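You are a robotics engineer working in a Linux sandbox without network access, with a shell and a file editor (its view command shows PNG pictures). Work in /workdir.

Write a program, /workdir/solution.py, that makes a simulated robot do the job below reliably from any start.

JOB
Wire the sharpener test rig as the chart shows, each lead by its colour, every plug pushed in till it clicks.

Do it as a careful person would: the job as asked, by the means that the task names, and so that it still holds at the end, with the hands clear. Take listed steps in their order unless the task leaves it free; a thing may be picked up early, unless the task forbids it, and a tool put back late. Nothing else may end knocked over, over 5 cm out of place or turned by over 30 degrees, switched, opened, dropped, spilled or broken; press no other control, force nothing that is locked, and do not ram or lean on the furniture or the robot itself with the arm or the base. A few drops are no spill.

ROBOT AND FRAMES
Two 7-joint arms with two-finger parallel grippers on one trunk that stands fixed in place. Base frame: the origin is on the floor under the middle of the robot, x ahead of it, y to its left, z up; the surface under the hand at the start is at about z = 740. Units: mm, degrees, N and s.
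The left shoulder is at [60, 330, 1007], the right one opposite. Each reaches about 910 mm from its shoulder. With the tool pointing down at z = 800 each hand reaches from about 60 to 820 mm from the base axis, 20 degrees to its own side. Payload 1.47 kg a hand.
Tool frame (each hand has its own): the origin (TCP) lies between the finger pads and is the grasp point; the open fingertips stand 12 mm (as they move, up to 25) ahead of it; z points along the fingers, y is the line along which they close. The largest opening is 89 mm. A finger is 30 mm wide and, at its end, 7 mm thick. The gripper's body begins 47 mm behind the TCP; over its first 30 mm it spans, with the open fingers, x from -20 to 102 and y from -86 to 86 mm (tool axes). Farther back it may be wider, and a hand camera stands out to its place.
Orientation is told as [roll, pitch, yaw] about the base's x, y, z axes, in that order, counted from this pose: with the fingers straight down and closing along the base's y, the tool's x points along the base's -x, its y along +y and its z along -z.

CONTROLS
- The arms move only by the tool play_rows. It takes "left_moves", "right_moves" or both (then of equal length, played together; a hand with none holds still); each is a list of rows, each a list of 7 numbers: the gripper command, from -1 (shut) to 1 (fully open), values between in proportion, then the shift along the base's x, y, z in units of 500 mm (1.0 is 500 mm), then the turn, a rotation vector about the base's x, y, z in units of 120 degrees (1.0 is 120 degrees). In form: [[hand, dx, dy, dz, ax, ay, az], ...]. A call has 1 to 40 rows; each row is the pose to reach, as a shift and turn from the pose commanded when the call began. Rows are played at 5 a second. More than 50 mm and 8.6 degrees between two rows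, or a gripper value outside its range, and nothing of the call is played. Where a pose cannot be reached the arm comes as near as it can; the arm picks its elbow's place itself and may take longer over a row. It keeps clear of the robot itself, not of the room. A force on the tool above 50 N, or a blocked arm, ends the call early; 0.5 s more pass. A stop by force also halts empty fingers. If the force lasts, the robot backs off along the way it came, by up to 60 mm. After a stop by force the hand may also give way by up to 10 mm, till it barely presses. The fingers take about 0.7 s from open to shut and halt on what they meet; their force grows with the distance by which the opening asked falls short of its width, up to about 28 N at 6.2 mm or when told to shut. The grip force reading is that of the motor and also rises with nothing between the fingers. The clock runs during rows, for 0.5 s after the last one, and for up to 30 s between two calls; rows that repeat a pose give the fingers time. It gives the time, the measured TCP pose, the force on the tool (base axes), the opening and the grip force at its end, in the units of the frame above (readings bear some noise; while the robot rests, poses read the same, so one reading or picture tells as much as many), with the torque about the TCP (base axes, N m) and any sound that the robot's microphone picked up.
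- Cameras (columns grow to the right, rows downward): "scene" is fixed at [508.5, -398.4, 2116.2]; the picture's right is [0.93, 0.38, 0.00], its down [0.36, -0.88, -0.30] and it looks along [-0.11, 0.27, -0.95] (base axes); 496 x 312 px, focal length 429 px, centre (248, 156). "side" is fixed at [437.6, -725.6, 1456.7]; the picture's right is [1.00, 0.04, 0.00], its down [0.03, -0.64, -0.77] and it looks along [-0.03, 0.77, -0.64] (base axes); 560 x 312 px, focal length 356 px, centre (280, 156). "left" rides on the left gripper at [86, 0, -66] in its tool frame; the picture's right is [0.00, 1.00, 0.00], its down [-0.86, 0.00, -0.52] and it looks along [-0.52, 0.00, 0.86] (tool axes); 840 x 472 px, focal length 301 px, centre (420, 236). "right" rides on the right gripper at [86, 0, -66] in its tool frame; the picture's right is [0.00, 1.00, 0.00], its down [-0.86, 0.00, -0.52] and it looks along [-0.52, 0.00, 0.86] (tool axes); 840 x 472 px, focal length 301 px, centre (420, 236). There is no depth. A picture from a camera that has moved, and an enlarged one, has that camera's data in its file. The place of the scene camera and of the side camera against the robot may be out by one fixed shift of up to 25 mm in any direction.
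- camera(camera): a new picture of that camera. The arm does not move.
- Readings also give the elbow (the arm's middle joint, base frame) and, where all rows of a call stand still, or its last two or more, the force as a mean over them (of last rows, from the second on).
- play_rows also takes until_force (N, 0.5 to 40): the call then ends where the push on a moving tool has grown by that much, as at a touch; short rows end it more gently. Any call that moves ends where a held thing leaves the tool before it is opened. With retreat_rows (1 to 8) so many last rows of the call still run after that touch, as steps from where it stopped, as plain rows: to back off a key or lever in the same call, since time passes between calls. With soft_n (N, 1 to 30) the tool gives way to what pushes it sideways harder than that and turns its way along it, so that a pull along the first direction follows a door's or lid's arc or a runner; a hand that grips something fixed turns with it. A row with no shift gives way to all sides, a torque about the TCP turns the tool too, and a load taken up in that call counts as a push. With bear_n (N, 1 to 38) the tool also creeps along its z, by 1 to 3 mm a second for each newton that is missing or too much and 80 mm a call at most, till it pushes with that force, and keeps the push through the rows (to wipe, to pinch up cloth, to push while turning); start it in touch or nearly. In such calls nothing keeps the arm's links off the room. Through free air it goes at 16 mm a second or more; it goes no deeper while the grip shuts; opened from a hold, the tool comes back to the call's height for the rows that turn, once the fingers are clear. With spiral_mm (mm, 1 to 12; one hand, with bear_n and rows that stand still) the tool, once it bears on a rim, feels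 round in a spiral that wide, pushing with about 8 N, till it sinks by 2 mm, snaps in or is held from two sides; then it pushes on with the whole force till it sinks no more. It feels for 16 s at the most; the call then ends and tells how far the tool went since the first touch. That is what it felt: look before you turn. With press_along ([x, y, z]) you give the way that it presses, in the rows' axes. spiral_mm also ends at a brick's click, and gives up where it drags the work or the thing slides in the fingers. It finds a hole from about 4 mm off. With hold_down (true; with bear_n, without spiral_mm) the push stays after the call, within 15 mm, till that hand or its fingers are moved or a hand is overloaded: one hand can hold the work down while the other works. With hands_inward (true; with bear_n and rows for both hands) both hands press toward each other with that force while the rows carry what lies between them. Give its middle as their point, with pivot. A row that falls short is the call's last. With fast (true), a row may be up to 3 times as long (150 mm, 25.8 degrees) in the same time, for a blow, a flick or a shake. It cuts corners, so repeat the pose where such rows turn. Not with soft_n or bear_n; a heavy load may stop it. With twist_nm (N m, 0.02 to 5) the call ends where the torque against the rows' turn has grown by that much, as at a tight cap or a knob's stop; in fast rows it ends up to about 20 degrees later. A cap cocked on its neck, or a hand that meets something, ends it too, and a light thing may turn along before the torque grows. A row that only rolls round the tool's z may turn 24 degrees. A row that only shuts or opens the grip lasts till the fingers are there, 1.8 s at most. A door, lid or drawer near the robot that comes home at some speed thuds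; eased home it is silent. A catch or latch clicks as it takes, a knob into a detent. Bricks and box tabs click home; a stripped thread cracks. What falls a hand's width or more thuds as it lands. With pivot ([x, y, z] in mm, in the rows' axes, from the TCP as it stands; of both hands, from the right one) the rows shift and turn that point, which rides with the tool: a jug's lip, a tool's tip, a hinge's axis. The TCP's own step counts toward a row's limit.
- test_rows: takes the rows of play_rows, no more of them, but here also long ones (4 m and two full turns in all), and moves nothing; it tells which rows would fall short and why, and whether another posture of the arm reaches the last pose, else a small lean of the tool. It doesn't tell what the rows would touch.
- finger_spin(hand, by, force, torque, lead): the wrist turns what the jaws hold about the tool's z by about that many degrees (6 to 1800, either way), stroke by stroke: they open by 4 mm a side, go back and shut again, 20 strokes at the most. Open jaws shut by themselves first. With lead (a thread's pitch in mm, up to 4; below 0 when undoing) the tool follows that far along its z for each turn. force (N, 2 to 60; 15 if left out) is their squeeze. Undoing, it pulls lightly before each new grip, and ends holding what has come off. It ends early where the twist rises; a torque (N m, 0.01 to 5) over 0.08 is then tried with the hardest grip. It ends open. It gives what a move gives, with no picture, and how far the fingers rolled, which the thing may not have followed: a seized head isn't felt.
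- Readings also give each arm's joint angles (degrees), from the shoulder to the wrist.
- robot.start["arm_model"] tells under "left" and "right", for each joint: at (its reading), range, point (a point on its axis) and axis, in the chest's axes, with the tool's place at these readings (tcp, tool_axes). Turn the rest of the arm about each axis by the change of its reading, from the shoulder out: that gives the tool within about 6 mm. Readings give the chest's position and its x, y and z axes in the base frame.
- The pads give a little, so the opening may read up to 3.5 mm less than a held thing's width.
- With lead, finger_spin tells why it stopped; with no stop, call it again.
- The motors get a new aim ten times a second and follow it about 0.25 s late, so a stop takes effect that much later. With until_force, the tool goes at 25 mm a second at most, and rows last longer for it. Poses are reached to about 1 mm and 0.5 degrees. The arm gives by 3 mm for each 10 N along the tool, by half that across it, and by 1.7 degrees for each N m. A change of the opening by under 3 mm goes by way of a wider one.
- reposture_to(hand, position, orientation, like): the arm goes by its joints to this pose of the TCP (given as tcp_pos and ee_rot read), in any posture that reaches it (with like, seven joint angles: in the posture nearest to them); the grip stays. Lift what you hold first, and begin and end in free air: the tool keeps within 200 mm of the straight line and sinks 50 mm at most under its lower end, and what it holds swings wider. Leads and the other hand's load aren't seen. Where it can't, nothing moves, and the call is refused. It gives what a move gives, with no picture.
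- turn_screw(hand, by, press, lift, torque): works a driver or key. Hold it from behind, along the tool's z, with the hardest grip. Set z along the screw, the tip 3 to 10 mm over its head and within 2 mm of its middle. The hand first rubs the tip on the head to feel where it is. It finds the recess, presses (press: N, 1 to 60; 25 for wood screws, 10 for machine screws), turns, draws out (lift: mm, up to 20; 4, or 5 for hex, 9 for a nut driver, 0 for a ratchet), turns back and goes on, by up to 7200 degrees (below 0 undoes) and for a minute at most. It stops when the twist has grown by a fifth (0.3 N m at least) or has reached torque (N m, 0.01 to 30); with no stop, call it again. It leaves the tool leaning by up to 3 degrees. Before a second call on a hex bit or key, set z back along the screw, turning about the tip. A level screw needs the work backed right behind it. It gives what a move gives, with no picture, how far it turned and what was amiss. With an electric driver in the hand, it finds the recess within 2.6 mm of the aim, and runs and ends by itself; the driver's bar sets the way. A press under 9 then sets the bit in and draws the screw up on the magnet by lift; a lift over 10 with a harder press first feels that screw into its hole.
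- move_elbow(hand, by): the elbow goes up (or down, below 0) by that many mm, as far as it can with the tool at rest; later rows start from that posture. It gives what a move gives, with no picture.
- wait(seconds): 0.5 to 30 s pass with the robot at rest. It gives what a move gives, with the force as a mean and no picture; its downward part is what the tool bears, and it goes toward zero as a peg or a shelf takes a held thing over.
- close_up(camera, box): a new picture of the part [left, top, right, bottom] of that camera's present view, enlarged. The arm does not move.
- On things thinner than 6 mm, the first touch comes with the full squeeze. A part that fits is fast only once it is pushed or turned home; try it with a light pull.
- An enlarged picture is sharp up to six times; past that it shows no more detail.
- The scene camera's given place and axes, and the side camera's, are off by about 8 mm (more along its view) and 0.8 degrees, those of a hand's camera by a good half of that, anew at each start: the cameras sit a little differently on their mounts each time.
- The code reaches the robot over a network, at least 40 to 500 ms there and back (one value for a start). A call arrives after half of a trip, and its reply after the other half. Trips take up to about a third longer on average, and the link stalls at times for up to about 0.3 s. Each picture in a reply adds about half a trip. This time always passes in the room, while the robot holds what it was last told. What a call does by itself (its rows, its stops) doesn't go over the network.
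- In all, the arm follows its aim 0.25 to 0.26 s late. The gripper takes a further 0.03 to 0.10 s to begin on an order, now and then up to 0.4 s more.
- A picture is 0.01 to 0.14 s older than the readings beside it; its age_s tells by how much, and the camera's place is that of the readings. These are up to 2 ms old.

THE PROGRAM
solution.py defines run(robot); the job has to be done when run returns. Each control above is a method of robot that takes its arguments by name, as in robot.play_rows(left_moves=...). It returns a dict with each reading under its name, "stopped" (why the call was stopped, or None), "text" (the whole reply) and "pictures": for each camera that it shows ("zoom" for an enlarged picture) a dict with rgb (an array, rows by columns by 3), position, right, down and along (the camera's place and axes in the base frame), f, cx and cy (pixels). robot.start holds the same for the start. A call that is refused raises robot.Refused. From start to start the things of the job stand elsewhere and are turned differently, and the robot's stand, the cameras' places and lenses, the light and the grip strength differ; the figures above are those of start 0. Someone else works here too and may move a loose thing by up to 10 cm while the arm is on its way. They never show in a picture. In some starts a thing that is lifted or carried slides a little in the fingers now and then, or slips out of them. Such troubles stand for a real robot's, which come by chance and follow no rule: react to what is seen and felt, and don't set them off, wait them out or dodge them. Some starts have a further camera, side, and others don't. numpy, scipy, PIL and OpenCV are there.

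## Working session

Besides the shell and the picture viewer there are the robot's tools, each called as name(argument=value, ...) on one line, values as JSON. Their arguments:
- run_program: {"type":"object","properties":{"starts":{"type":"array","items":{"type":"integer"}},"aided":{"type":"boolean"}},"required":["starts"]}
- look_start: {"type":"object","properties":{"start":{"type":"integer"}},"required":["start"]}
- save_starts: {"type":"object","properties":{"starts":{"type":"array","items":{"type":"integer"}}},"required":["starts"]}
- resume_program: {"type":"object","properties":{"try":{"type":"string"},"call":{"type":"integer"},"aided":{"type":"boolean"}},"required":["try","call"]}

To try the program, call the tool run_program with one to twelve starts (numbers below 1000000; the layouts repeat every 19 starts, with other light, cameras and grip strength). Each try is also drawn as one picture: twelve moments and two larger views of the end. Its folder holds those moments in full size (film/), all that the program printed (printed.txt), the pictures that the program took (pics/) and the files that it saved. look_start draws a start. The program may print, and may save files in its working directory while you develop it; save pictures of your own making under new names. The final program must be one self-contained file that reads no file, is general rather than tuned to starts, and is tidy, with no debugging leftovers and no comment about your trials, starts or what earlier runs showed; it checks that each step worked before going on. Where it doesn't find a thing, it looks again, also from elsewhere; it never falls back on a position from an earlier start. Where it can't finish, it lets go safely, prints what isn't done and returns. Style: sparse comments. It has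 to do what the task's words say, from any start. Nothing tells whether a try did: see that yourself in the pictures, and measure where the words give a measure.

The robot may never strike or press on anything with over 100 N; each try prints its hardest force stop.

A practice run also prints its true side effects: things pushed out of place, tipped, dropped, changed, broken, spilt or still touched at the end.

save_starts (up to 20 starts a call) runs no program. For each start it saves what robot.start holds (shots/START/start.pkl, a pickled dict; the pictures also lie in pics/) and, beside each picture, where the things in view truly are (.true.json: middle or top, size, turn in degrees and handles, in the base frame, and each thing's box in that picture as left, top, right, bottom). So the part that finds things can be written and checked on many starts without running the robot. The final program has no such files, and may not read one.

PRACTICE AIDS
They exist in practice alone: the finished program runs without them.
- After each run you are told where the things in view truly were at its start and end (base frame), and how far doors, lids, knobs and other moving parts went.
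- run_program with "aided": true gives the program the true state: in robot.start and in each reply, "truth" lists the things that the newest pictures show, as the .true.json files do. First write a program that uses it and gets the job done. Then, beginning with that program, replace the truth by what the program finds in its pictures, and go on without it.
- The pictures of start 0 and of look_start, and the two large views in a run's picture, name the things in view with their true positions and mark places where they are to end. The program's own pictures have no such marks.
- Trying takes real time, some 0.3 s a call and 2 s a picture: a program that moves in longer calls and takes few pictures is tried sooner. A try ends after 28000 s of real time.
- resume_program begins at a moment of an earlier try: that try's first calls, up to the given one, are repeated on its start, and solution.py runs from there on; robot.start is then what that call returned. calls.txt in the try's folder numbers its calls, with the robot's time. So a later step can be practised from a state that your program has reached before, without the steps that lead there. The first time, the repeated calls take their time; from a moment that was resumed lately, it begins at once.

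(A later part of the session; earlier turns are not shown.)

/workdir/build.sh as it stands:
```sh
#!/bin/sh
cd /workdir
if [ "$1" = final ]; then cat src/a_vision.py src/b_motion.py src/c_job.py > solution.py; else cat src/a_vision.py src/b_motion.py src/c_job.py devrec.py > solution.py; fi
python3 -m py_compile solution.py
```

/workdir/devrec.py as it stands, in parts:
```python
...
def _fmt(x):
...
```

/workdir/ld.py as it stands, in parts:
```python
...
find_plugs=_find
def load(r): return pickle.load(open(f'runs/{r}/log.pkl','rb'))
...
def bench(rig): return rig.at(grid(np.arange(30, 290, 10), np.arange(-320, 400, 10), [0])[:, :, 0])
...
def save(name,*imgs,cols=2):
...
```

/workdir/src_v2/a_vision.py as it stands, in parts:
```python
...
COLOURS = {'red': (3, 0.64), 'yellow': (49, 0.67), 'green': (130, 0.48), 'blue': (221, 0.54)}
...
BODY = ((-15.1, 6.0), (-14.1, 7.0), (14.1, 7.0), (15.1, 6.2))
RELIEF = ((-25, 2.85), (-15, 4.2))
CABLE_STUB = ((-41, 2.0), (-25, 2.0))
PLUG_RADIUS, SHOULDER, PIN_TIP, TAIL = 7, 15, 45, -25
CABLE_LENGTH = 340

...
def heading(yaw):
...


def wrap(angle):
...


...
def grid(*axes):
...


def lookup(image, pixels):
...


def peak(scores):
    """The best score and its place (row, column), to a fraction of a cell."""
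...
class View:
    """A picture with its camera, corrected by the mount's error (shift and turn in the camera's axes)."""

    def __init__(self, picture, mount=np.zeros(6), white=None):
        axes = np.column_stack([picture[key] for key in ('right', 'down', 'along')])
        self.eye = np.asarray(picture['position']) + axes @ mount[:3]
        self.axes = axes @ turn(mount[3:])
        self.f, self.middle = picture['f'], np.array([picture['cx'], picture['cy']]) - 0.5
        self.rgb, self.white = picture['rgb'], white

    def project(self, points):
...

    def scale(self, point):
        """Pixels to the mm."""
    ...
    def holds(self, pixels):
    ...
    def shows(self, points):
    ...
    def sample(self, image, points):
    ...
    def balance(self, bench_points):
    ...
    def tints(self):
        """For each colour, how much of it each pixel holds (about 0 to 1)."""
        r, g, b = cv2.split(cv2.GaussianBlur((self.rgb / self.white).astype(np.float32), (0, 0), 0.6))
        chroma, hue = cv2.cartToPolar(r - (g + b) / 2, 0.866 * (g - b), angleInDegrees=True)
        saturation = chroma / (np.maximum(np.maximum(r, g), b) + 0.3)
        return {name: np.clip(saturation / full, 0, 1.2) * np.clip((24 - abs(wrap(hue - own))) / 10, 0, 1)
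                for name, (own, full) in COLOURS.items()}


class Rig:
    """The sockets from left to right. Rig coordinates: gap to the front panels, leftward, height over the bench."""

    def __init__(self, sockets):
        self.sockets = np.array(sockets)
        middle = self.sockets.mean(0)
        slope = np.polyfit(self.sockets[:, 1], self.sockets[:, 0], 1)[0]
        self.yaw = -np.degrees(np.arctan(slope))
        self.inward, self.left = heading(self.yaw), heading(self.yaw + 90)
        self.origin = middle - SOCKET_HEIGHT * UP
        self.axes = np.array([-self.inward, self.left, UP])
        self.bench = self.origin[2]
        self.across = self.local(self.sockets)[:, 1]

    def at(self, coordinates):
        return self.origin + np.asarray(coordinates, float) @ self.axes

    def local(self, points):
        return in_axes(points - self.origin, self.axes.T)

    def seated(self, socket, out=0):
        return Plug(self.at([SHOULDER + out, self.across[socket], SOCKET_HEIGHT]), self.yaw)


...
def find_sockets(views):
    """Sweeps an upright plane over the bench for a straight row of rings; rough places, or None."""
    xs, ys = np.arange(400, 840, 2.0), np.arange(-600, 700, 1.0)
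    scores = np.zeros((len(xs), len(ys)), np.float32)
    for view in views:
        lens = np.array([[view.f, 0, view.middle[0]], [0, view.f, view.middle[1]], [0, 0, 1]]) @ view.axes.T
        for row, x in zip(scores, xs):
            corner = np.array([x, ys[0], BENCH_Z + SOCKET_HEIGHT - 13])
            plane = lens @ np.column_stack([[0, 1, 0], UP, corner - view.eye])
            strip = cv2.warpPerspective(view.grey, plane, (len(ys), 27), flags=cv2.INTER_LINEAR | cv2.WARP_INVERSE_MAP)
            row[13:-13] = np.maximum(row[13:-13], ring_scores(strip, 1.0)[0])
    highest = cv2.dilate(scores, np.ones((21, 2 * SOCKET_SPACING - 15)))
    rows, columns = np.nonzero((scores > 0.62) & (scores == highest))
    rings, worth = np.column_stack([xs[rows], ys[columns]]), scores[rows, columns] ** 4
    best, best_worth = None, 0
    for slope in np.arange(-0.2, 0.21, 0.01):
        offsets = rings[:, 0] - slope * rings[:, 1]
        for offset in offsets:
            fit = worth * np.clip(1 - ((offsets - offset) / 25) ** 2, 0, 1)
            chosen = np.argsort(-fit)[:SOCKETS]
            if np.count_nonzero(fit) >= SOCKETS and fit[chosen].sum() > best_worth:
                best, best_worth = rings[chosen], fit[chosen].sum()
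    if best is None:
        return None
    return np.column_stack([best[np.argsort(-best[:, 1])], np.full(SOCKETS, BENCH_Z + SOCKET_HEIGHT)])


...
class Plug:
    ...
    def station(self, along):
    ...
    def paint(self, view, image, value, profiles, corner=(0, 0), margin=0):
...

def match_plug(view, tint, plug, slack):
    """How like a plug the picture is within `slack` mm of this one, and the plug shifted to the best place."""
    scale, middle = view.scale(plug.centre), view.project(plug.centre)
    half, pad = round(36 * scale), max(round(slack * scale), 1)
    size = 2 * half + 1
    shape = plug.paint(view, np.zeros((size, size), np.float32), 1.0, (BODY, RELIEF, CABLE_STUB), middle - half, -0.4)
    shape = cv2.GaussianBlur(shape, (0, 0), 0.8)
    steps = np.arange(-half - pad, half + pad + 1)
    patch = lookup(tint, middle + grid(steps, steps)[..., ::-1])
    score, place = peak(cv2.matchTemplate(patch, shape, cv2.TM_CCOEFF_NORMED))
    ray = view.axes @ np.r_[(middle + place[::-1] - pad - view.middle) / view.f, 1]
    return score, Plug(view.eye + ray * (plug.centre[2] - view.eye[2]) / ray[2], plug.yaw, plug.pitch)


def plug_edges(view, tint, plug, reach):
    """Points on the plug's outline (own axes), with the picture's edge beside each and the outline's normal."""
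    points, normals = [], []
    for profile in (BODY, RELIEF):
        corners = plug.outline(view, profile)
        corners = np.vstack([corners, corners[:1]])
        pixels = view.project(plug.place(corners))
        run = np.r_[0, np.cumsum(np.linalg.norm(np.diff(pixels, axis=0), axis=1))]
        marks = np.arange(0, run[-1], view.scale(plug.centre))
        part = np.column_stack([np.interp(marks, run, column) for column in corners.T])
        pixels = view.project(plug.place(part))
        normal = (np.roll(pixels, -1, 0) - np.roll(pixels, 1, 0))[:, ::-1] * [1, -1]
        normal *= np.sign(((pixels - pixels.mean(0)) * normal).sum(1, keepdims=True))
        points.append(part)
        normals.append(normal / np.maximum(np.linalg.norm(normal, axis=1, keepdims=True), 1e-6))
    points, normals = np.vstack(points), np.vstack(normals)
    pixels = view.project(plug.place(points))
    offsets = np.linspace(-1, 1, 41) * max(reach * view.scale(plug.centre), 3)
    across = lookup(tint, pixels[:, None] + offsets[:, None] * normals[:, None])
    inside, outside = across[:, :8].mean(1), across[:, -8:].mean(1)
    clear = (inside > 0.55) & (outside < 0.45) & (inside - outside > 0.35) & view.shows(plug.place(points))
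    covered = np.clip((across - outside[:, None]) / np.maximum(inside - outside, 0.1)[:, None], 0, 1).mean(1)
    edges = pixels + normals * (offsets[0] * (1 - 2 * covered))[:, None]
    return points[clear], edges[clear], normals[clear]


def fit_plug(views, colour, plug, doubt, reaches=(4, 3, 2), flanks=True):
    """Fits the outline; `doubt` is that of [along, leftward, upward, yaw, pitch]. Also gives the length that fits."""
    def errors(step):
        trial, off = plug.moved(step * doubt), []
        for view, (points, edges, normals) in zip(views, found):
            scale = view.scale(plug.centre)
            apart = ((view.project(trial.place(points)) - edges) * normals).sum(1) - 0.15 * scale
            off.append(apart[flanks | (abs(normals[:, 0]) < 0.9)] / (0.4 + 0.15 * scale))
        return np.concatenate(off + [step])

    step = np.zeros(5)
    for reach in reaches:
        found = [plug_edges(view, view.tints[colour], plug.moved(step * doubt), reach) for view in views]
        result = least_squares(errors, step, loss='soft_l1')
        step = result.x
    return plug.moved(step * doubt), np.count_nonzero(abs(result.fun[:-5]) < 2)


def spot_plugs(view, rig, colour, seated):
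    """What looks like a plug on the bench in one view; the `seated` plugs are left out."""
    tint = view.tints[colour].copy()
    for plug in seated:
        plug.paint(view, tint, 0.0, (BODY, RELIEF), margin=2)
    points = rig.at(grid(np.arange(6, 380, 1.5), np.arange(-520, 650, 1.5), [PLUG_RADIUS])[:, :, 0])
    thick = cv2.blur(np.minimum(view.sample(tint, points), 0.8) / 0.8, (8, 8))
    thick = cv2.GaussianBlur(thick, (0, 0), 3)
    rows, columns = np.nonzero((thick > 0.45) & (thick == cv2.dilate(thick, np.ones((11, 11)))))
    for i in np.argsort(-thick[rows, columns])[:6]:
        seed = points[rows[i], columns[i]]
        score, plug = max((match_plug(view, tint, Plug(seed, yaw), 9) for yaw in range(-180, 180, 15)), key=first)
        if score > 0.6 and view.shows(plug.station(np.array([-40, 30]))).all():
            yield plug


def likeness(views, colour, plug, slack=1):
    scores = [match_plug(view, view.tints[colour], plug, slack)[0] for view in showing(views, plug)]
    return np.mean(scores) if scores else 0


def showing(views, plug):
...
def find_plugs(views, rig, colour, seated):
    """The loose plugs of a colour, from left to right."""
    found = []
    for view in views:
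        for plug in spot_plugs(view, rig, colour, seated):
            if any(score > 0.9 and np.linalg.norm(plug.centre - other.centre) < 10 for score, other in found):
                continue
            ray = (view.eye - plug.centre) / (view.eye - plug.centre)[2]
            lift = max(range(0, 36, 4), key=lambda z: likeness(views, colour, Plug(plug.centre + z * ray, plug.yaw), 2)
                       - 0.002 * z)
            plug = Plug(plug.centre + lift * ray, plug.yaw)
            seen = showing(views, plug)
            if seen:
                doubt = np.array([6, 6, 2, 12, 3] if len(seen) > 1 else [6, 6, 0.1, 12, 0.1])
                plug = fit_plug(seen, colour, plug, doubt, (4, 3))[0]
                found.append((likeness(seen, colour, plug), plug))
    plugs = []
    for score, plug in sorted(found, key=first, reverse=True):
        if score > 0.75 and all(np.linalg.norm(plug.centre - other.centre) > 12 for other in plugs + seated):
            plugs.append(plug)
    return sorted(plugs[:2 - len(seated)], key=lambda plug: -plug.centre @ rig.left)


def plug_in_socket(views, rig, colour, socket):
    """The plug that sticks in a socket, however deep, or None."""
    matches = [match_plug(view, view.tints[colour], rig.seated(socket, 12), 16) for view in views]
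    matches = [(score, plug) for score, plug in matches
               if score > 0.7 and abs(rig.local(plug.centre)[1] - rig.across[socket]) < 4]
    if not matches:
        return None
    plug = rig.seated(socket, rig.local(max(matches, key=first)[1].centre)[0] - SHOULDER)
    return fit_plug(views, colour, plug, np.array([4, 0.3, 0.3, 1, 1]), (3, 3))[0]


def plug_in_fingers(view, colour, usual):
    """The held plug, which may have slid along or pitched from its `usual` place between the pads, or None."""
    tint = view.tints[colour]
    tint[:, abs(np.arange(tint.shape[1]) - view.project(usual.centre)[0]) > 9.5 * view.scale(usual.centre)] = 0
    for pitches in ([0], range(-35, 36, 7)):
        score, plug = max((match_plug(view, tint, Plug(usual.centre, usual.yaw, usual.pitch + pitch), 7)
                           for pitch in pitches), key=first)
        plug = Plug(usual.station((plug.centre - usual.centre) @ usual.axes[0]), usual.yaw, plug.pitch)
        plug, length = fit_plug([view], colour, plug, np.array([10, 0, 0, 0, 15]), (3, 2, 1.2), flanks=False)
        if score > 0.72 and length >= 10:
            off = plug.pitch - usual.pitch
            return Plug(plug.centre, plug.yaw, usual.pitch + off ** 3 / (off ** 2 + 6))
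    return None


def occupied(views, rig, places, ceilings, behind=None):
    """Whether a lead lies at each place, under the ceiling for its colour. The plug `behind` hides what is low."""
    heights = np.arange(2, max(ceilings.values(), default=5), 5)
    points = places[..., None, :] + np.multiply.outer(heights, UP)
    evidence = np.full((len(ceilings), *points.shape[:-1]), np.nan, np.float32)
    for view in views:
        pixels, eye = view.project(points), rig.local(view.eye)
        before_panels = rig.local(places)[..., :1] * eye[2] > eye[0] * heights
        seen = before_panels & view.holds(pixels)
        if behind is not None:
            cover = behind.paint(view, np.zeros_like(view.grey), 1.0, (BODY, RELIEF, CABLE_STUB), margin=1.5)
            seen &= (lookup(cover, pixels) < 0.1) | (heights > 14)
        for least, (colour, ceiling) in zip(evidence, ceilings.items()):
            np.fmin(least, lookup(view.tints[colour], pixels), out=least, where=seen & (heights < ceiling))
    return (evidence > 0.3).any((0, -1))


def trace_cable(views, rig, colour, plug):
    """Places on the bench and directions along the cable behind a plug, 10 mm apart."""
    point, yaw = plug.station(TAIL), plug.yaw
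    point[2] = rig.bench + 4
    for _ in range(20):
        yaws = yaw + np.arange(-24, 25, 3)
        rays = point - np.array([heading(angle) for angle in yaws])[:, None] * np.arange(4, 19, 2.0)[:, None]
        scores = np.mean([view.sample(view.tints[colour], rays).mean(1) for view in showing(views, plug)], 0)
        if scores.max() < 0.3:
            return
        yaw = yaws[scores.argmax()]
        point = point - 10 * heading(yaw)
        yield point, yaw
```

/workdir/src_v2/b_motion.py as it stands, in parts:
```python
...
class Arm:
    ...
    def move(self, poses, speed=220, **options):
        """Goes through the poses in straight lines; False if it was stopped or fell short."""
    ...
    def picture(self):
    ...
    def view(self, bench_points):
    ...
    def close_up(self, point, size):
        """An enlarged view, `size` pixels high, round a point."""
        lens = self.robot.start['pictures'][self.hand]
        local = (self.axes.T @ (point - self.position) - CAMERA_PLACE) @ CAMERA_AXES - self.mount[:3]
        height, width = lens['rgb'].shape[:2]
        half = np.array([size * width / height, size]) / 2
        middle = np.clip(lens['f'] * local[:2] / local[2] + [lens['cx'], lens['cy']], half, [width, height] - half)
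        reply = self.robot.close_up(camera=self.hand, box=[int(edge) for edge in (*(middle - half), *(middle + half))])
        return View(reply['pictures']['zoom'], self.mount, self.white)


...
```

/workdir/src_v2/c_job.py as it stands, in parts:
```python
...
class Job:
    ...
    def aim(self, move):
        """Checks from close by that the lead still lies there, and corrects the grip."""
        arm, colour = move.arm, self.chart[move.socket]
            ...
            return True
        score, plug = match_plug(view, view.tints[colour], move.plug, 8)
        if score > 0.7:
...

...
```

```bash
cd /workdir && cat > t29.py <<'EOF'
exec(open('ld.py').read())
import glob
CH=('red','yellow','red','green','yellow','blue','green','blue')
def cases(pat='*',nv=2):
    for f in sorted(glob.glob(f'cases/{pat}.pkl')):
        s,m,looks,held=pickle.load(open(f,'rb')); rig=Rig(s)
        for n,out,pics in looks:
            views=[View(p,m[h]) for p,h in pics[:nv]]
            for v in views: v.balance(bench(rig))
            yield f[6:-4],n,rig,views,{k:rig.seated(k,o) for k,o in out.items()}
if __name__=='__main__' and len(sys.argv)>1:
    res={}; t=time.time()
    for r,n,rig,views,ins in cases(sys.argv[2]):
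        for c in COLOURS:
            seated=[p for k,p in ins.items() if CH[k]==c]
            if len(seated)<2:
                ps=find_plugs(views,rig,c,seated)
                res[r,n,c]=(2-len(seated),[(p.centre,p.yaw,p.pitch,likeness(views,c,p)) for p in ps])
    pickle.dump(res,open(sys.argv[1],'wb')); print(time.time()-t, sum(a for a,b in res.values()), sum(len(b) for a,b in res.values()))
EOF
(python3 t29.py det_old_a.pkl '*start[13]?' ; python3 t29.py det_old_c.pkl '*start2[0-3]') & python3 t29.py det_old_b.pkl '*start2[4-9]'; wait
```

```text
44.415847301483154 124 111
75.08789920806885 196 185
128.83798336982727 358 332
```

```bash
cd /workdir && python3 - <<'EOF'
p='src/a_vision.py'; s=open(p).read()
s=s.replace("CABLE_STUB = ((-41, 2.0), (-25, 2.0))\n","CABLE_STUB = ((-41, 2.0), (-25, 2.0))\nSURROUND = ((-36, 8), (-18, 11.5), (18, 11.5), (31, 6))\n")
s=s.replace('''    def __init__(self, picture, mount=np.zeros(6), white=None):''','''    def __init__(self, picture, mount=np.zeros(6), white=None, enlarged=False):''')
s=s.replace("self.rgb, self.white = picture['rgb'], white","self.rgb, self.white, self.enlarged = picture['rgb'], white, enlarged")
old=s[s.index("        r, g, b = cv2.split(cv2.GaussianBlur("):s.index("class Rig:")]
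new='''        blur, dark = (1.5, 0.08) if self.enlarged else (0.6, 0.3)
        r, g, b = cv2.split(cv2.GaussianBlur((self.rgb / self.white).astype(np.float32), (0, 0), blur))
        chroma, hue = cv2.cartToPolar(r - (g + b) / 2, 0.866 * (g - b), angleInDegrees=True)
        saturation = chroma / (np.maximum(np.maximum(r, g), b) + dark)
        return {name: np.clip(saturation / full, 0, 1.1) * np.clip((24 - abs(wrap(hue - own))) / 10, 0, 1)
                for name, (own, full) in COLOURS.items()}

    @cached_property
    def mended(self):
        """The tints, filled in where a cable of another colour crosses."""
        mended, disc = {}, cv2.getStructuringElement(cv2.MORPH_ELLIPSE, (11, 11))
        for name, tint in self.tints.items():
            others = cv2.dilate(sum(self.tints[other] for other in COLOURS if other != name), np.ones((3, 3)))
            mended[name] = np.where(others > 0.4, cv2.morphologyEx(tint, cv2.MORPH_CLOSE, disc), tint)
        return mended


'''
s=s.replace(old,new)
old=s[s.index("    shape = plug.paint(view, np.zeros((size, size)"):s.index("    ray = view.axes @ np.r_[(middle + place")]
new='''    shape, window = np.zeros((2, size, size), np.float32)
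    plug.paint(view, shape, 1.0, (BODY, RELIEF, CABLE_STUB), middle - half, -0.4)
    plug.paint(view, window, 1.0, (SURROUND,), middle - half)
    shape = cv2.GaussianBlur(shape, (0, 0), 0.8)
    shape = window * (shape - np.average(shape, weights=window))
    steps = np.arange(-half - pad, half + pad + 1)
    patch = lookup(tint, middle + grid(steps, steps)[..., ::-1])
    agreement, mean, square = (cv2.matchTemplate(image, weights / window.sum(), cv2.TM_CCORR)
                               for image, weights in ((patch, shape), (patch, window), (patch ** 2, window)))
    score, place = peak(agreement / np.sqrt((square - mean ** 2 + 0.003) * np.average(shape ** 2, weights=window)))
'''
s=s.replace(old,new)
s=s.replace("found = [plug_edges(view, view.tints[colour],","found = [plug_edges(view, view.mended[colour],")
s=s.replace("    tint = view.tints[colour].copy()\n","    tint = view.mended[colour].copy()\n")
s=s.replace("scores = [match_plug(view, view.tints[colour], plug, slack)[0]","scores = [match_plug(view, view.mended[colour], plug, slack)[0]")
s=s.replace("matches = [match_plug(view, view.tints[colour], rig.seated","matches = [match_plug(view, view.mended[colour], rig.seated")
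old=s[s.index("def plug_in_fingers("):s.index("def occupied(")]
new='''def plug_in_fingers(view, colour, usual):
    """The held plug, which may have slid or pitched from its `usual` place between the pads, or None."""
    tint = view.mended[colour]
    tint[:, abs(np.arange(tint.shape[1]) - view.project(usual.centre)[0]) > 12 * view.scale(usual.centre)] = 0
    for pitches in ([0], range(-35, 36, 7)):
        score, plug = max((match_plug(view, tint, Plug(usual.centre, usual.yaw, usual.pitch + pitch), 7)
                           for pitch in pitches), key=first)
        plug, length = fit_plug([view], colour, plug, np.array([10, 2, 0, 0, 15]), (3, 2, 1.2), flanks=False)
        if score > 0.72 and length >= 10:
            off = plug.pitch - usual.pitch
            return Plug(plug.centre, plug.yaw, usual.pitch + off ** 3 / (off ** 2 + 10))
    return None


'''
s=s.replace(old,new)
open(p,'w').write(s)
p='src/b_motion.py'; s=open(p).read()
s=s.replace("View(reply['pictures']['zoom'], self.mount, self.white)","View(reply['pictures']['zoom'], self.mount, self.white, enlarged=True)")
open(p,'w').write(s)
EOF
./build.sh; (python3 t29.py det_new_a.pkl '*start[13]?' ; python3 t29.py det_new_c.pkl '*start2[0-3]') & python3 t29.py det_new_b.pkl '*start2[4-9]'; wait
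cat > t30.py <<'EOF'
import pickle,numpy as np,sys
np.set_printoptions(precision=0,suppress=True)
def L(t):
    d={}
    for x in 'abc': d.update(pickle.load(open(f'det_{t}_{x}.pkl','rb')))
    return d
o,n=L(sys.argv[1]),L(sys.argv[2])
f=lambda ps:' '.join(f'{c}y{y:.0f} {s:.2f}' for c,y,p,s in ps)
for k in sorted(o):
    a,b=o[k][1],n[k][1]
    same=len(a)==len(b) and all(np.linalg.norm(x[0]-y[0])<4 and abs((x[1]-y[1]+180)%360-180)<10 for x,y in zip(a,b))
    if not same or len(b)<n[k][0]: print(k[0][-2:],k[1],k[2],n[k][0],'|',f(a),'|',f(b))
print(np.percentile([s*100 for k in n for *_,s in n[k][1]],[0,1,3,10,50]))
EOF
python3 t30.py old new
```

```text
67.58704257011414 124 123
132.13119554519653 196 188
220.40391659736633 358 358
19 75 green 2 | [ 395. -332.  751.]y-7 0.78 | [ 391. -331.  751.]y-8 0.76 [ 360. -332.  748.]y-79 0.91
19 97 green 2 |  | [ 364. -315.  748.]y-106 0.91
19 115 green 2 |  | [ 371. -300.  748.]y-121 0.87 [ 391. -322.  752.]y-56 0.77
19 136 green 2 |  | [ 372. -299.  748.]y-130 0.90 [ 395. -326.  748.]y-63 0.81
19 157 green 2 |  | [ 372. -299.  748.]y-129 0.90 [ 395. -326.  748.]y-63 0.81
19 173 green 2 |  | [ 372. -299.  748.]y-129 0.90 [ 395. -326.  748.]y-63 0.82
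19 205 green 2 |  | [ 372. -299.  748.]y-129 0.90 [ 395. -327.  748.]y-63 0.81
20 235 red 1 |  | [487. 131. 747.]y-11 0.82
20 257 red 1 |  | [488. 131. 745.]y-11 0.82
20 280 red 1 |  | [488. 131. 746.]y-10 0.82
20 312 red 1 |  | [487. 131. 747.]y-10 0.81
22 115 green 2 | [463. -68. 748.]y16 0.97 [ 486. -176.  748.]y16 0.91 | [463. -68. 748.]y16 0.96 [ 490. -175.  748.]y16 0.91
22 144 green 2 | [476.   5. 749.]y8 0.99 | [476.   5. 750.]y8 0.98
22 144 red 2 | [456. 267. 748.]y-29 0.89 | [457. 269. 746.]y-21 0.92
23 62 green 2 | [ 395. -121.  747.]y-61 0.98 | [ 395. -121.  747.]y-61 0.97
23 81 green 2 | [ 368. -137.  747.]y-66 0.99 | [ 368. -137.  747.]y-66 0.97
23 106 green 2 | [484.  75. 751.]y-2 0.76 [ 368. -137.  747.]y-65 0.98 | [ 368. -137.  747.]y-66 0.97
23 122 green 2 | [ 368. -137.  746.]y-66 0.98 | [ 368. -137.  746.]y-66 0.97
23 149 green 2 | [ 369. -137.  747.]y-66 0.98 | [ 369. -137.  747.]y-66 0.98
23 174 green 1 |  | 
25 172 green 2 |  | [ 549. -129.  749.]y54 0.87 [ 569. -147.  753.]y-10 0.80
25 250 green 2 |  | [ 548. -131.  748.]y54 0.83 [ 570. -151.  751.]y-17 0.80
25 319 green 2 |  | [ 551. -133.  749.]y53 0.86 [ 568. -156.  750.]y-19 0.81
25 404 green 2 |  | [ 551. -131.  749.]y53 0.86 [ 568. -156.  751.]y-19 0.81
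25 478 green 2 |  | [ 556. -132.  745.]y44 0.80 [ 572. -158.  745.]y-19 0.81
25 478 red 2 |  | [566. 246. 745.]y13 0.97 [572. 222. 745.]y31 0.97
25 552 green 2 |  | [ 555. -134.  747.]y48 0.85 [ 571. -159.  750.]y-20 0.82
25 552 red 2 |  | [567. 246. 746.]y13 0.91 [573. 221. 746.]y32 0.93
25 624 blue 2 |  | [ 554. -211.  749.]y49 0.83 [ 570. -235.  750.]y-15 0.81
25 624 green 2 |  | [ 555. -133.  749.]y49 0.85 [ 571. -160.  749.]y-20 0.81
25 624 red 2 |  | [566. 245. 746.]y13 0.92 [575. 221. 747.]y35 0.94
25 692 blue 2 |  | [ 552. -208.  753.]y50 0.79 [ 569. -232.  750.]y-15 0.79
25 692 green 2 |  | [ 554. -132.  747.]y48 0.79 [ 570. -157.  750.]y-20 0.81
[76. 80. 81. 91. 97.]
```

```bash
cd /workdir && cat > t31.py <<'EOF'
exec(open('t29.py').read().split("if __name__")[0])
ims=[]
for r,n,rig,views,ins in cases('013_start23',4):
    if n in (37,38,62,106,174):
        ims+=[v.rgb[:300] for v in views[:2]]
        print(n,len(views),[_fmt(p) for p in find_plugs(views,rig,'green',[p for k,p in ins.items() if CH[k]=='green'])])
save('a',*ims)
EOF
python3 t31.py
```

```text
38 2 ['<[444.5 -18.6 748.7] y-8 p-6.8>', '<[ 387.  -241.   745.9] y-48 p-0.4>']
62 4 ['<[ 395.  -120.7  747.5] y-61 p-0.2>']
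106 2 ['<[ 368.1 -137.   746.8] y-66 p0.6>']
174 4 []
```

View /workdir/v/a.png

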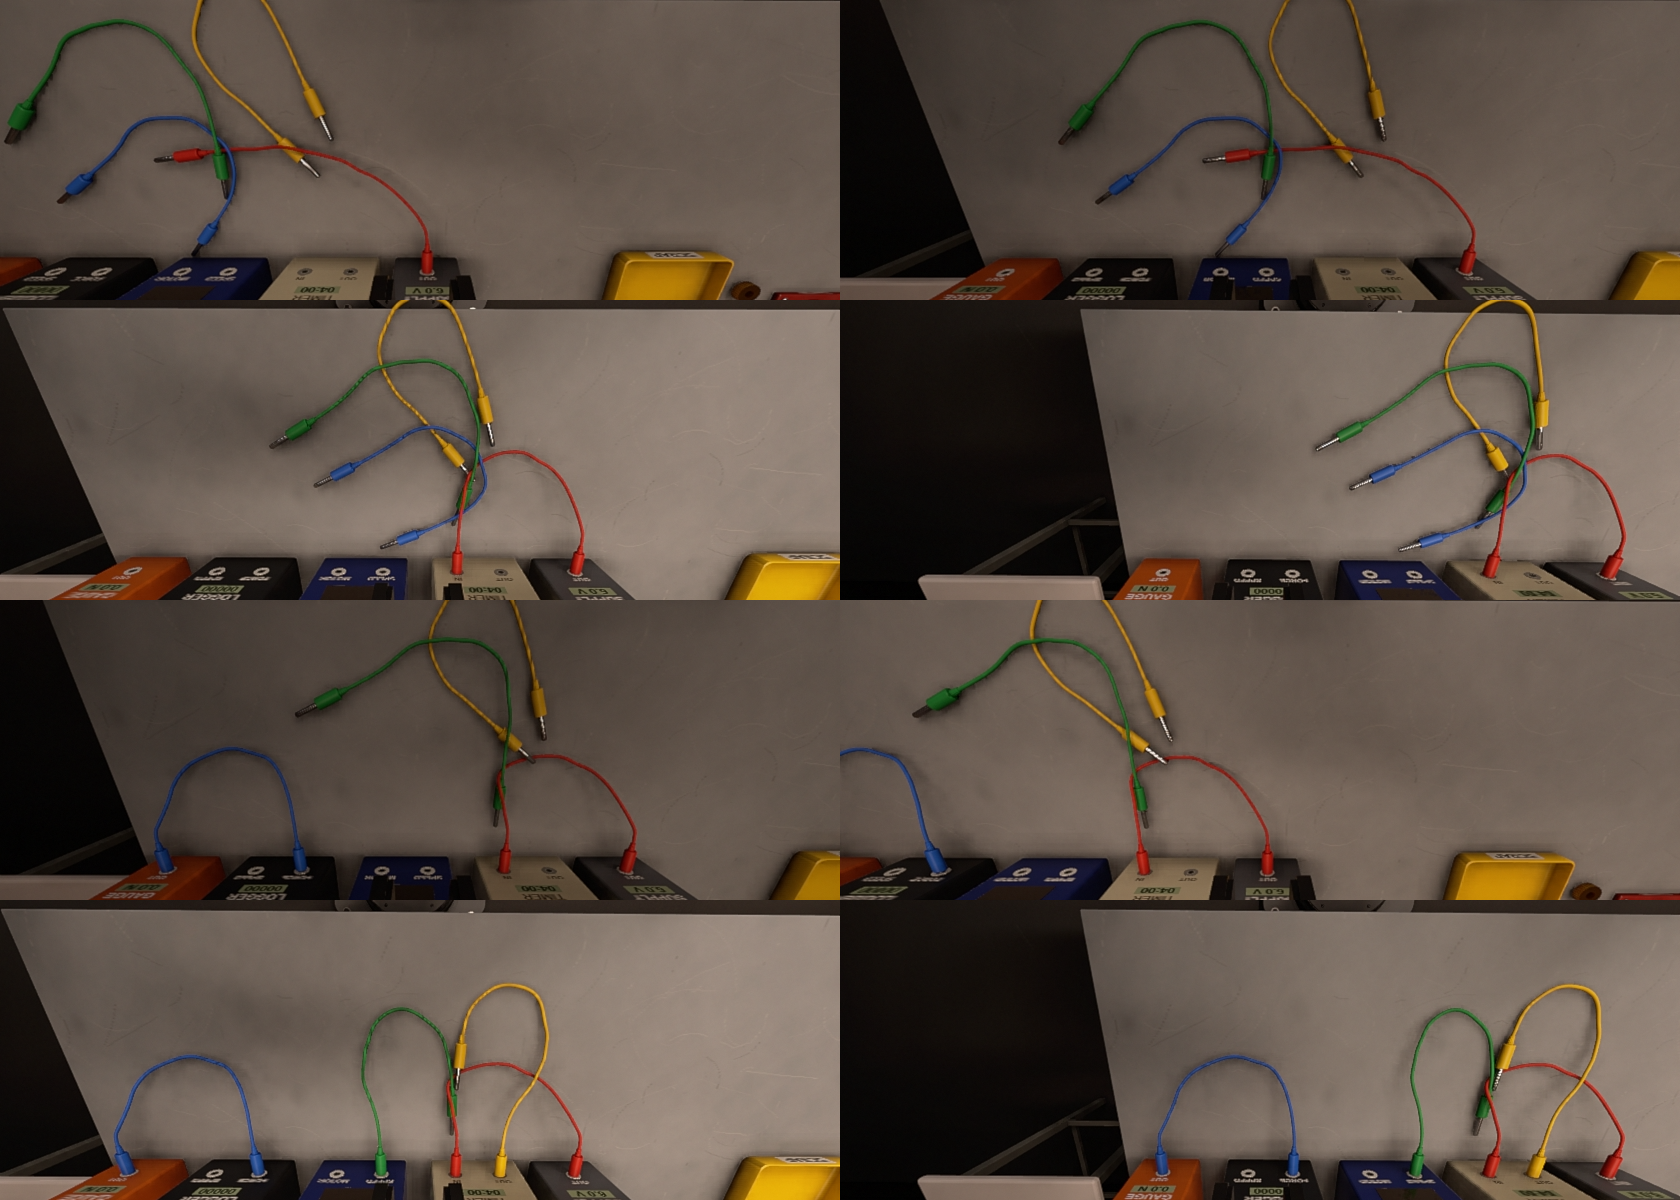

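```bash
cd /workdir && python3 - <<'EOF'
p='src/a_vision.py'; s=open(p).read()
old=s[s.index("    @cached_property\n    def mended("):s.index("class Rig:")]
new='''    @cached_property
    def layers(self):
        """For each colour, its tint and how far each pixel is free of the other colours, which may hide it."""
        spread = {name: cv2.dilate(tint, np.ones((3, 3))) for name, tint in self.tints.items()}
        total = sum(spread.values())
        return {name: np.dstack([tint, np.clip(1.5 - 3 * (total - spread[name]), 0, 1)])
                for name, tint in self.tints.items()}


'''
s=s.replace(old,new)
old=s[s.index("def match_plug("):s.index("    ray = view.axes @ np.r_[(middle + place")]
new='''def match_plug(view, layer, plug, slack):
    """How like a plug the picture is within `slack` mm of this one, and the plug shifted to the best place."""
    def total(image, weights):
        return cv2.matchTemplate(image, weights * window / window.sum(), cv2.TM_CCORR)

    scale, middle = view.scale(plug.centre), view.project(plug.centre)
    half, pad = round(36 * scale), max(round(slack * scale), 1)
    shape, window = np.zeros((2, 2 * half + 1, 2 * half + 1), np.float32)
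    plug.paint(view, shape, 1.0, (BODY, RELIEF, CABLE_STUB), middle - half, -0.4)
    plug.paint(view, window, 1.0, (SURROUND,), middle - half)
    shape = cv2.GaussianBlur(shape, (0, 0), 0.8)
    steps = np.arange(-half - pad, half + pad + 1)
    tint, free = cv2.split(lookup(layer, middle + grid(steps, steps)[..., ::-1]))
    share = np.maximum(total(free, 1), 0.01)
    seen, drawn = total(free * tint, 1) / share, total(free, shape) / share
    spread = (total(free * tint ** 2, 1) / share - seen ** 2 + 0.003) * (
        total(free, shape ** 2) / share - drawn ** 2 + 0.003)
    score, place = peak((total(free * tint, shape) / share - seen * drawn) / np.sqrt(spread) - 0.3 * (1 - share))
'''
s=s.replace(old,new)
s=s.replace("def plug_edges(view, tint, plug, reach):","def plug_edges(view, layer, plug, reach):")
s=s.replace("    across = lookup(tint, pixels[:, None] + offsets[:, None] * normals[:, None])\n","    across, free = cv2.split(lookup(layer, pixels[:, None] + offsets[:, None] * normals[:, None]))\n")
s=s.replace("    clear = (inside > 0.55) & (outside < 0.45) & (inside - outside > 0.35) & view.shows(plug.place(points))\n",
"    clear = (inside > 0.5) & (outside < 0.45) & (inside - outside > 0.35) & view.holds(pixels)\n    clear &= view.enlarged | (free.min(1) > 0.5)\n")
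s=s.replace("view.mended[colour]","view.layers[colour]")
s=s.replace('''    tint = view.layers[colour].copy()
    for plug in seated:
        plug.paint(view, tint, 0.0, (BODY, RELIEF), margin=2)''','''    layer = view.layers[colour].copy()
    for plug in seated:
        plug.paint(view, layer, (0, 0), (BODY, RELIEF), margin=2)''')
s=s.replace("np.minimum(view.sample(tint, points), 0.8) / 0.8","np.minimum(view.sample(layer, points)[..., 0], 0.7) / 0.7")
s=s.replace("(thick > 0.45)","(thick > 0.4)")
s=s.replace("match_plug(view, tint, Plug(seed, yaw), 9)","match_plug(view, layer, Plug(seed, yaw), 9)")
s=s.replace('''    tint = view.layers[colour]
    tint[:, abs(np.arange(tint.shape[1]) - view.project(usual.centre)[0]) > 12 * view.scale(usual.centre)] = 0
''','''    layer = view.layers[colour]
    layer[:, abs(np.arange(layer.shape[1]) - view.project(usual.centre)[0]) > 12 * view.scale(usual.centre), 0] = 0
    layer[..., 1] = 1
''')
s=s.replace("match_plug(view, tint, Plug(usual.centre","match_plug(view, layer, Plug(usual.centre")
s=s.replace("    return np.mean(scores) if scores else 0","    return (np.mean(scores) + max(scores)) / 2 if scores else 0")
s=s.replace("if score > 0.75 and all(","if score > 0.72 and all(")
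open(p,'w').write(s)
p='src/c_job.py'; s=open(p).read()
s=s.replace("match_plug(view, view.tints[colour], move.plug, 8)","match_plug(view, view.layers[colour], move.plug, 8)")
open(p,'w').write(s)
EOF
./build.sh; for x in a b c; do mv det_new_$x.pkl det_mend_$x.pkl; done;  (python3 t29.py det_new_a.pkl '*start[13]?' ; python3 t29.py det_new_c.pkl '*start2[0-3]') & python3 t29.py det_new_b.pkl '*start2[4-9]'; wait; python3 t30.py mend new; python3 t31.py
```

```text
149.95086550712585 124 123
190.08483982086182 196 194
373.3367688655853 358 358
19 97 green 2 | [ 364. -315.  748.]y-106 0.91 | [ 364. -315.  748.]y-106 0.90
22 144 green 2 | [476.   5. 750.]y8 0.98 | [476.   5. 750.]y8 0.97
22 144 red 2 | [457. 269. 746.]y-21 0.92 | [457. 270. 746.]y-19 0.92
23 62 green 2 | [ 395. -121.  747.]y-61 0.97 | [481.  89. 751.]y-17 0.80 [ 395. -121.  747.]y-61 0.97
23 81 green 2 | [ 368. -137.  747.]y-66 0.97 | [485.  74. 751.]y1 0.83 [ 368. -137.  747.]y-66 0.96
23 106 green 2 | [ 368. -137.  747.]y-66 0.97 | [484.  75. 752.]y2 0.83 [ 368. -137.  747.]y-66 0.97
23 122 green 2 | [ 368. -137.  746.]y-66 0.97 | [485.  75. 750.]y4 0.82 [ 368. -137.  746.]y-66 0.96
23 149 green 2 | [ 369. -137.  747.]y-66 0.98 | [484.  75. 751.]y3 0.83 [ 369. -137.  747.]y-66 0.97
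23 174 green 1 |  | [488.  75. 750.]y2 0.82
30 139 red 2 | [489. 282. 747.]y6 0.97 [497. 170. 749.]y16 0.86 | [489. 282. 747.]y6 0.96 [496. 172. 747.]y5 0.90
[74. 80. 82. 90. 96.]
38 2 ['<[444.5 -18.4 748.8] y-8 p-7.1>', '<[ 387.  -241.   745.9] y-48 p-0.5>']
62 4 ['<[480.9  89.3 750.7] y-16 p-4.6>', '<[ 395.  -120.7  747.5] y-61 p-0.2>']
106 2 ['<[484.1  74.7 751.8] y2 p-3.0>', '<[ 368.1 -137.   746.8] y-66 p0.6>']
174 4 ['<[488.2  75.4 748.8] y4 p-1.7>']
```

```bash
cd /workdir && python3 - <<'EOF'
p='src/a_vision.py'; s=open(p).read()
s=s.replace('''    for view in views:
        for plug in spot_plugs(view, rig, colour, seated):
            if any(score > 0.9 and np.linalg.norm(plug.centre - other.centre) < 10 for score, other in found):
                continue
''','''    for view in views:
        known = seated + [plug for score, plug in found if score > 0.9]
        for plug in spot_plugs(view, rig, colour, known) if len(known) < 2 else ():
            if any(score > 0.9 and np.linalg.norm(plug.centre - other.centre) < 12 for score, other in found):
                continue
''')
s=s.replace('''def spot_plugs(view, rig, colour, seated):
    """What looks like a plug on the bench in one view; the `seated` plugs are left out."""''','''def spot_plugs(view, rig, colour, known):
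    """What looks like a plug on the bench in one view, apart from the `known` ones."""''')
s=s.replace('''    for plug in seated:
        plug.paint(view, layer,''','''    for plug in known:
        plug.paint(view, layer,''')
s=s.replace("for yaw in range(-180, 180, 15)), key=first)","for yaw in range(-180, 180, 18)), key=first)")
old=s[s.index("def trace_cable("):]
new='''class Trace:
    """A lead followed back from its plug's pin.

    `marks` are (distance behind the plug's middle, place, direction); `covers` are the (distance, colour) at which
    it passes under other leads.
    """

    def __init__(self, views, rig, colour, plug):
        view = min(showing(views, plug), key=lambda view: np.linalg.norm((view.eye - plug.centre)[:2]))
        self.marks = [(behind, plug.station(-behind), plug.yaw) for behind in range(-PIN_TIP, 1 - TAIL, 10)]
        behind, point, yaw = self.marks[-1]
        while behind < CABLE_LENGTH - 30:
            point = np.r_[point[:2], max(point[2] - 2, rig.bench + 3)]
            bends = np.arange(-36, 37, 3)
            rays = point - np.array([heading(yaw + bend) for bend in bends])[:, None] * np.arange(4, 19, 2)[:, None]
            tint, free = cv2.split(view.sample(view.layers[colour], rays))
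            scores = (tint + 0.25 * (1 - free) * (tint < 0.3)).mean(1) - 0.002 * abs(bends)
            if scores.max() < 0.2 or tint.max() < 0.2:
                break
            yaw += bends[scores.argmax()]
            behind, point = behind + 10, point - 10 * heading(yaw)
            self.marks.append((behind, point, yaw))
        self.covers = []
        for behind, point, yaw in self.marks[1:]:
            strip = point + grid(np.arange(11), [-1, 0, 1]) @ np.array([heading(yaw), heading(yaw + 90)])
            own = view.sample(view.tints[colour], strip).max(1)
            for other in COLOURS.keys() - {colour}:
                hidden = (own < 0.3) & (view.sample(view.tints[other], strip).min(1) > 0.35)
                if hidden.any():
                    self.covers = [cover for cover in self.covers if cover != (behind - 10, other)] + [(behind, other)]
'''
s=s.replace(old,new)
open(p,'w').write(s)
EOF
./build.sh; cat > t32.py <<'EOF'
exec(open('t29.py').read().split("if __name__")[0])
BGR={'red':(255,0,0),'yellow':(255,255,0),'green':(0,255,0),'blue':(80,160,255)}
def draw(rig,views,ins):
    pts=rig.at(grid(np.arange(330,-10,-0.8),np.arange(-380,400,0.95),[3])[:,:,0])
    v=min(views,key=lambda v:abs(rig.local(v.eye)[1]))
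    im=np.clip(v.sample(v.rgb,pts)*(150/v.white),0,255).astype(np.uint8)
    px=lambda p:(int((rig.local(p)[1]+380)/0.95),int((330-rig.local(p)[0])/0.8))
    for c in COLOURS:
        seated=[p for k,p in ins.items() if CH[k]==c]
        if len(seated)<2:
            for p in find_plugs(views,rig,c,seated):
                t=Trace(views,rig,c,p); pos={b:q for b,q,y in t.marks}
                for b,q,y in t.marks: cv2.circle(im,px(q),1,(255,255,255),-1)
                for b,o in t.covers:
                    cv2.circle(im,px(pos[b]),9,BGR[o],1); cv2.putText(im,f'{c[0]}{b}',np.add(px(pos[b]),(10,-5 if b<170 else 15)),0,0.45,(0,0,0),1)
    return im
if len(sys.argv)>1:
    ims=[]
    for a in sys.argv[1:]:
        run,*ns=a.split(':'); t=time.time()
        for k,(r,n,rig,views,ins) in enumerate(cases(run)):
            if str(k) in ns: ims.append(draw(rig,views,ins))
        print(time.time()-t)
    save('a',*ims)
EOF
python3 t32.py 013_start19:0:8 013_start23:0:2 013_start24:0 013_start28:0 013_start29:6 013_start20:6
```

```text
5.663106918334961
6.693522214889526
3.632028818130493
3.9110829830169678
2.7857871055603027
1.6934359073638916
```

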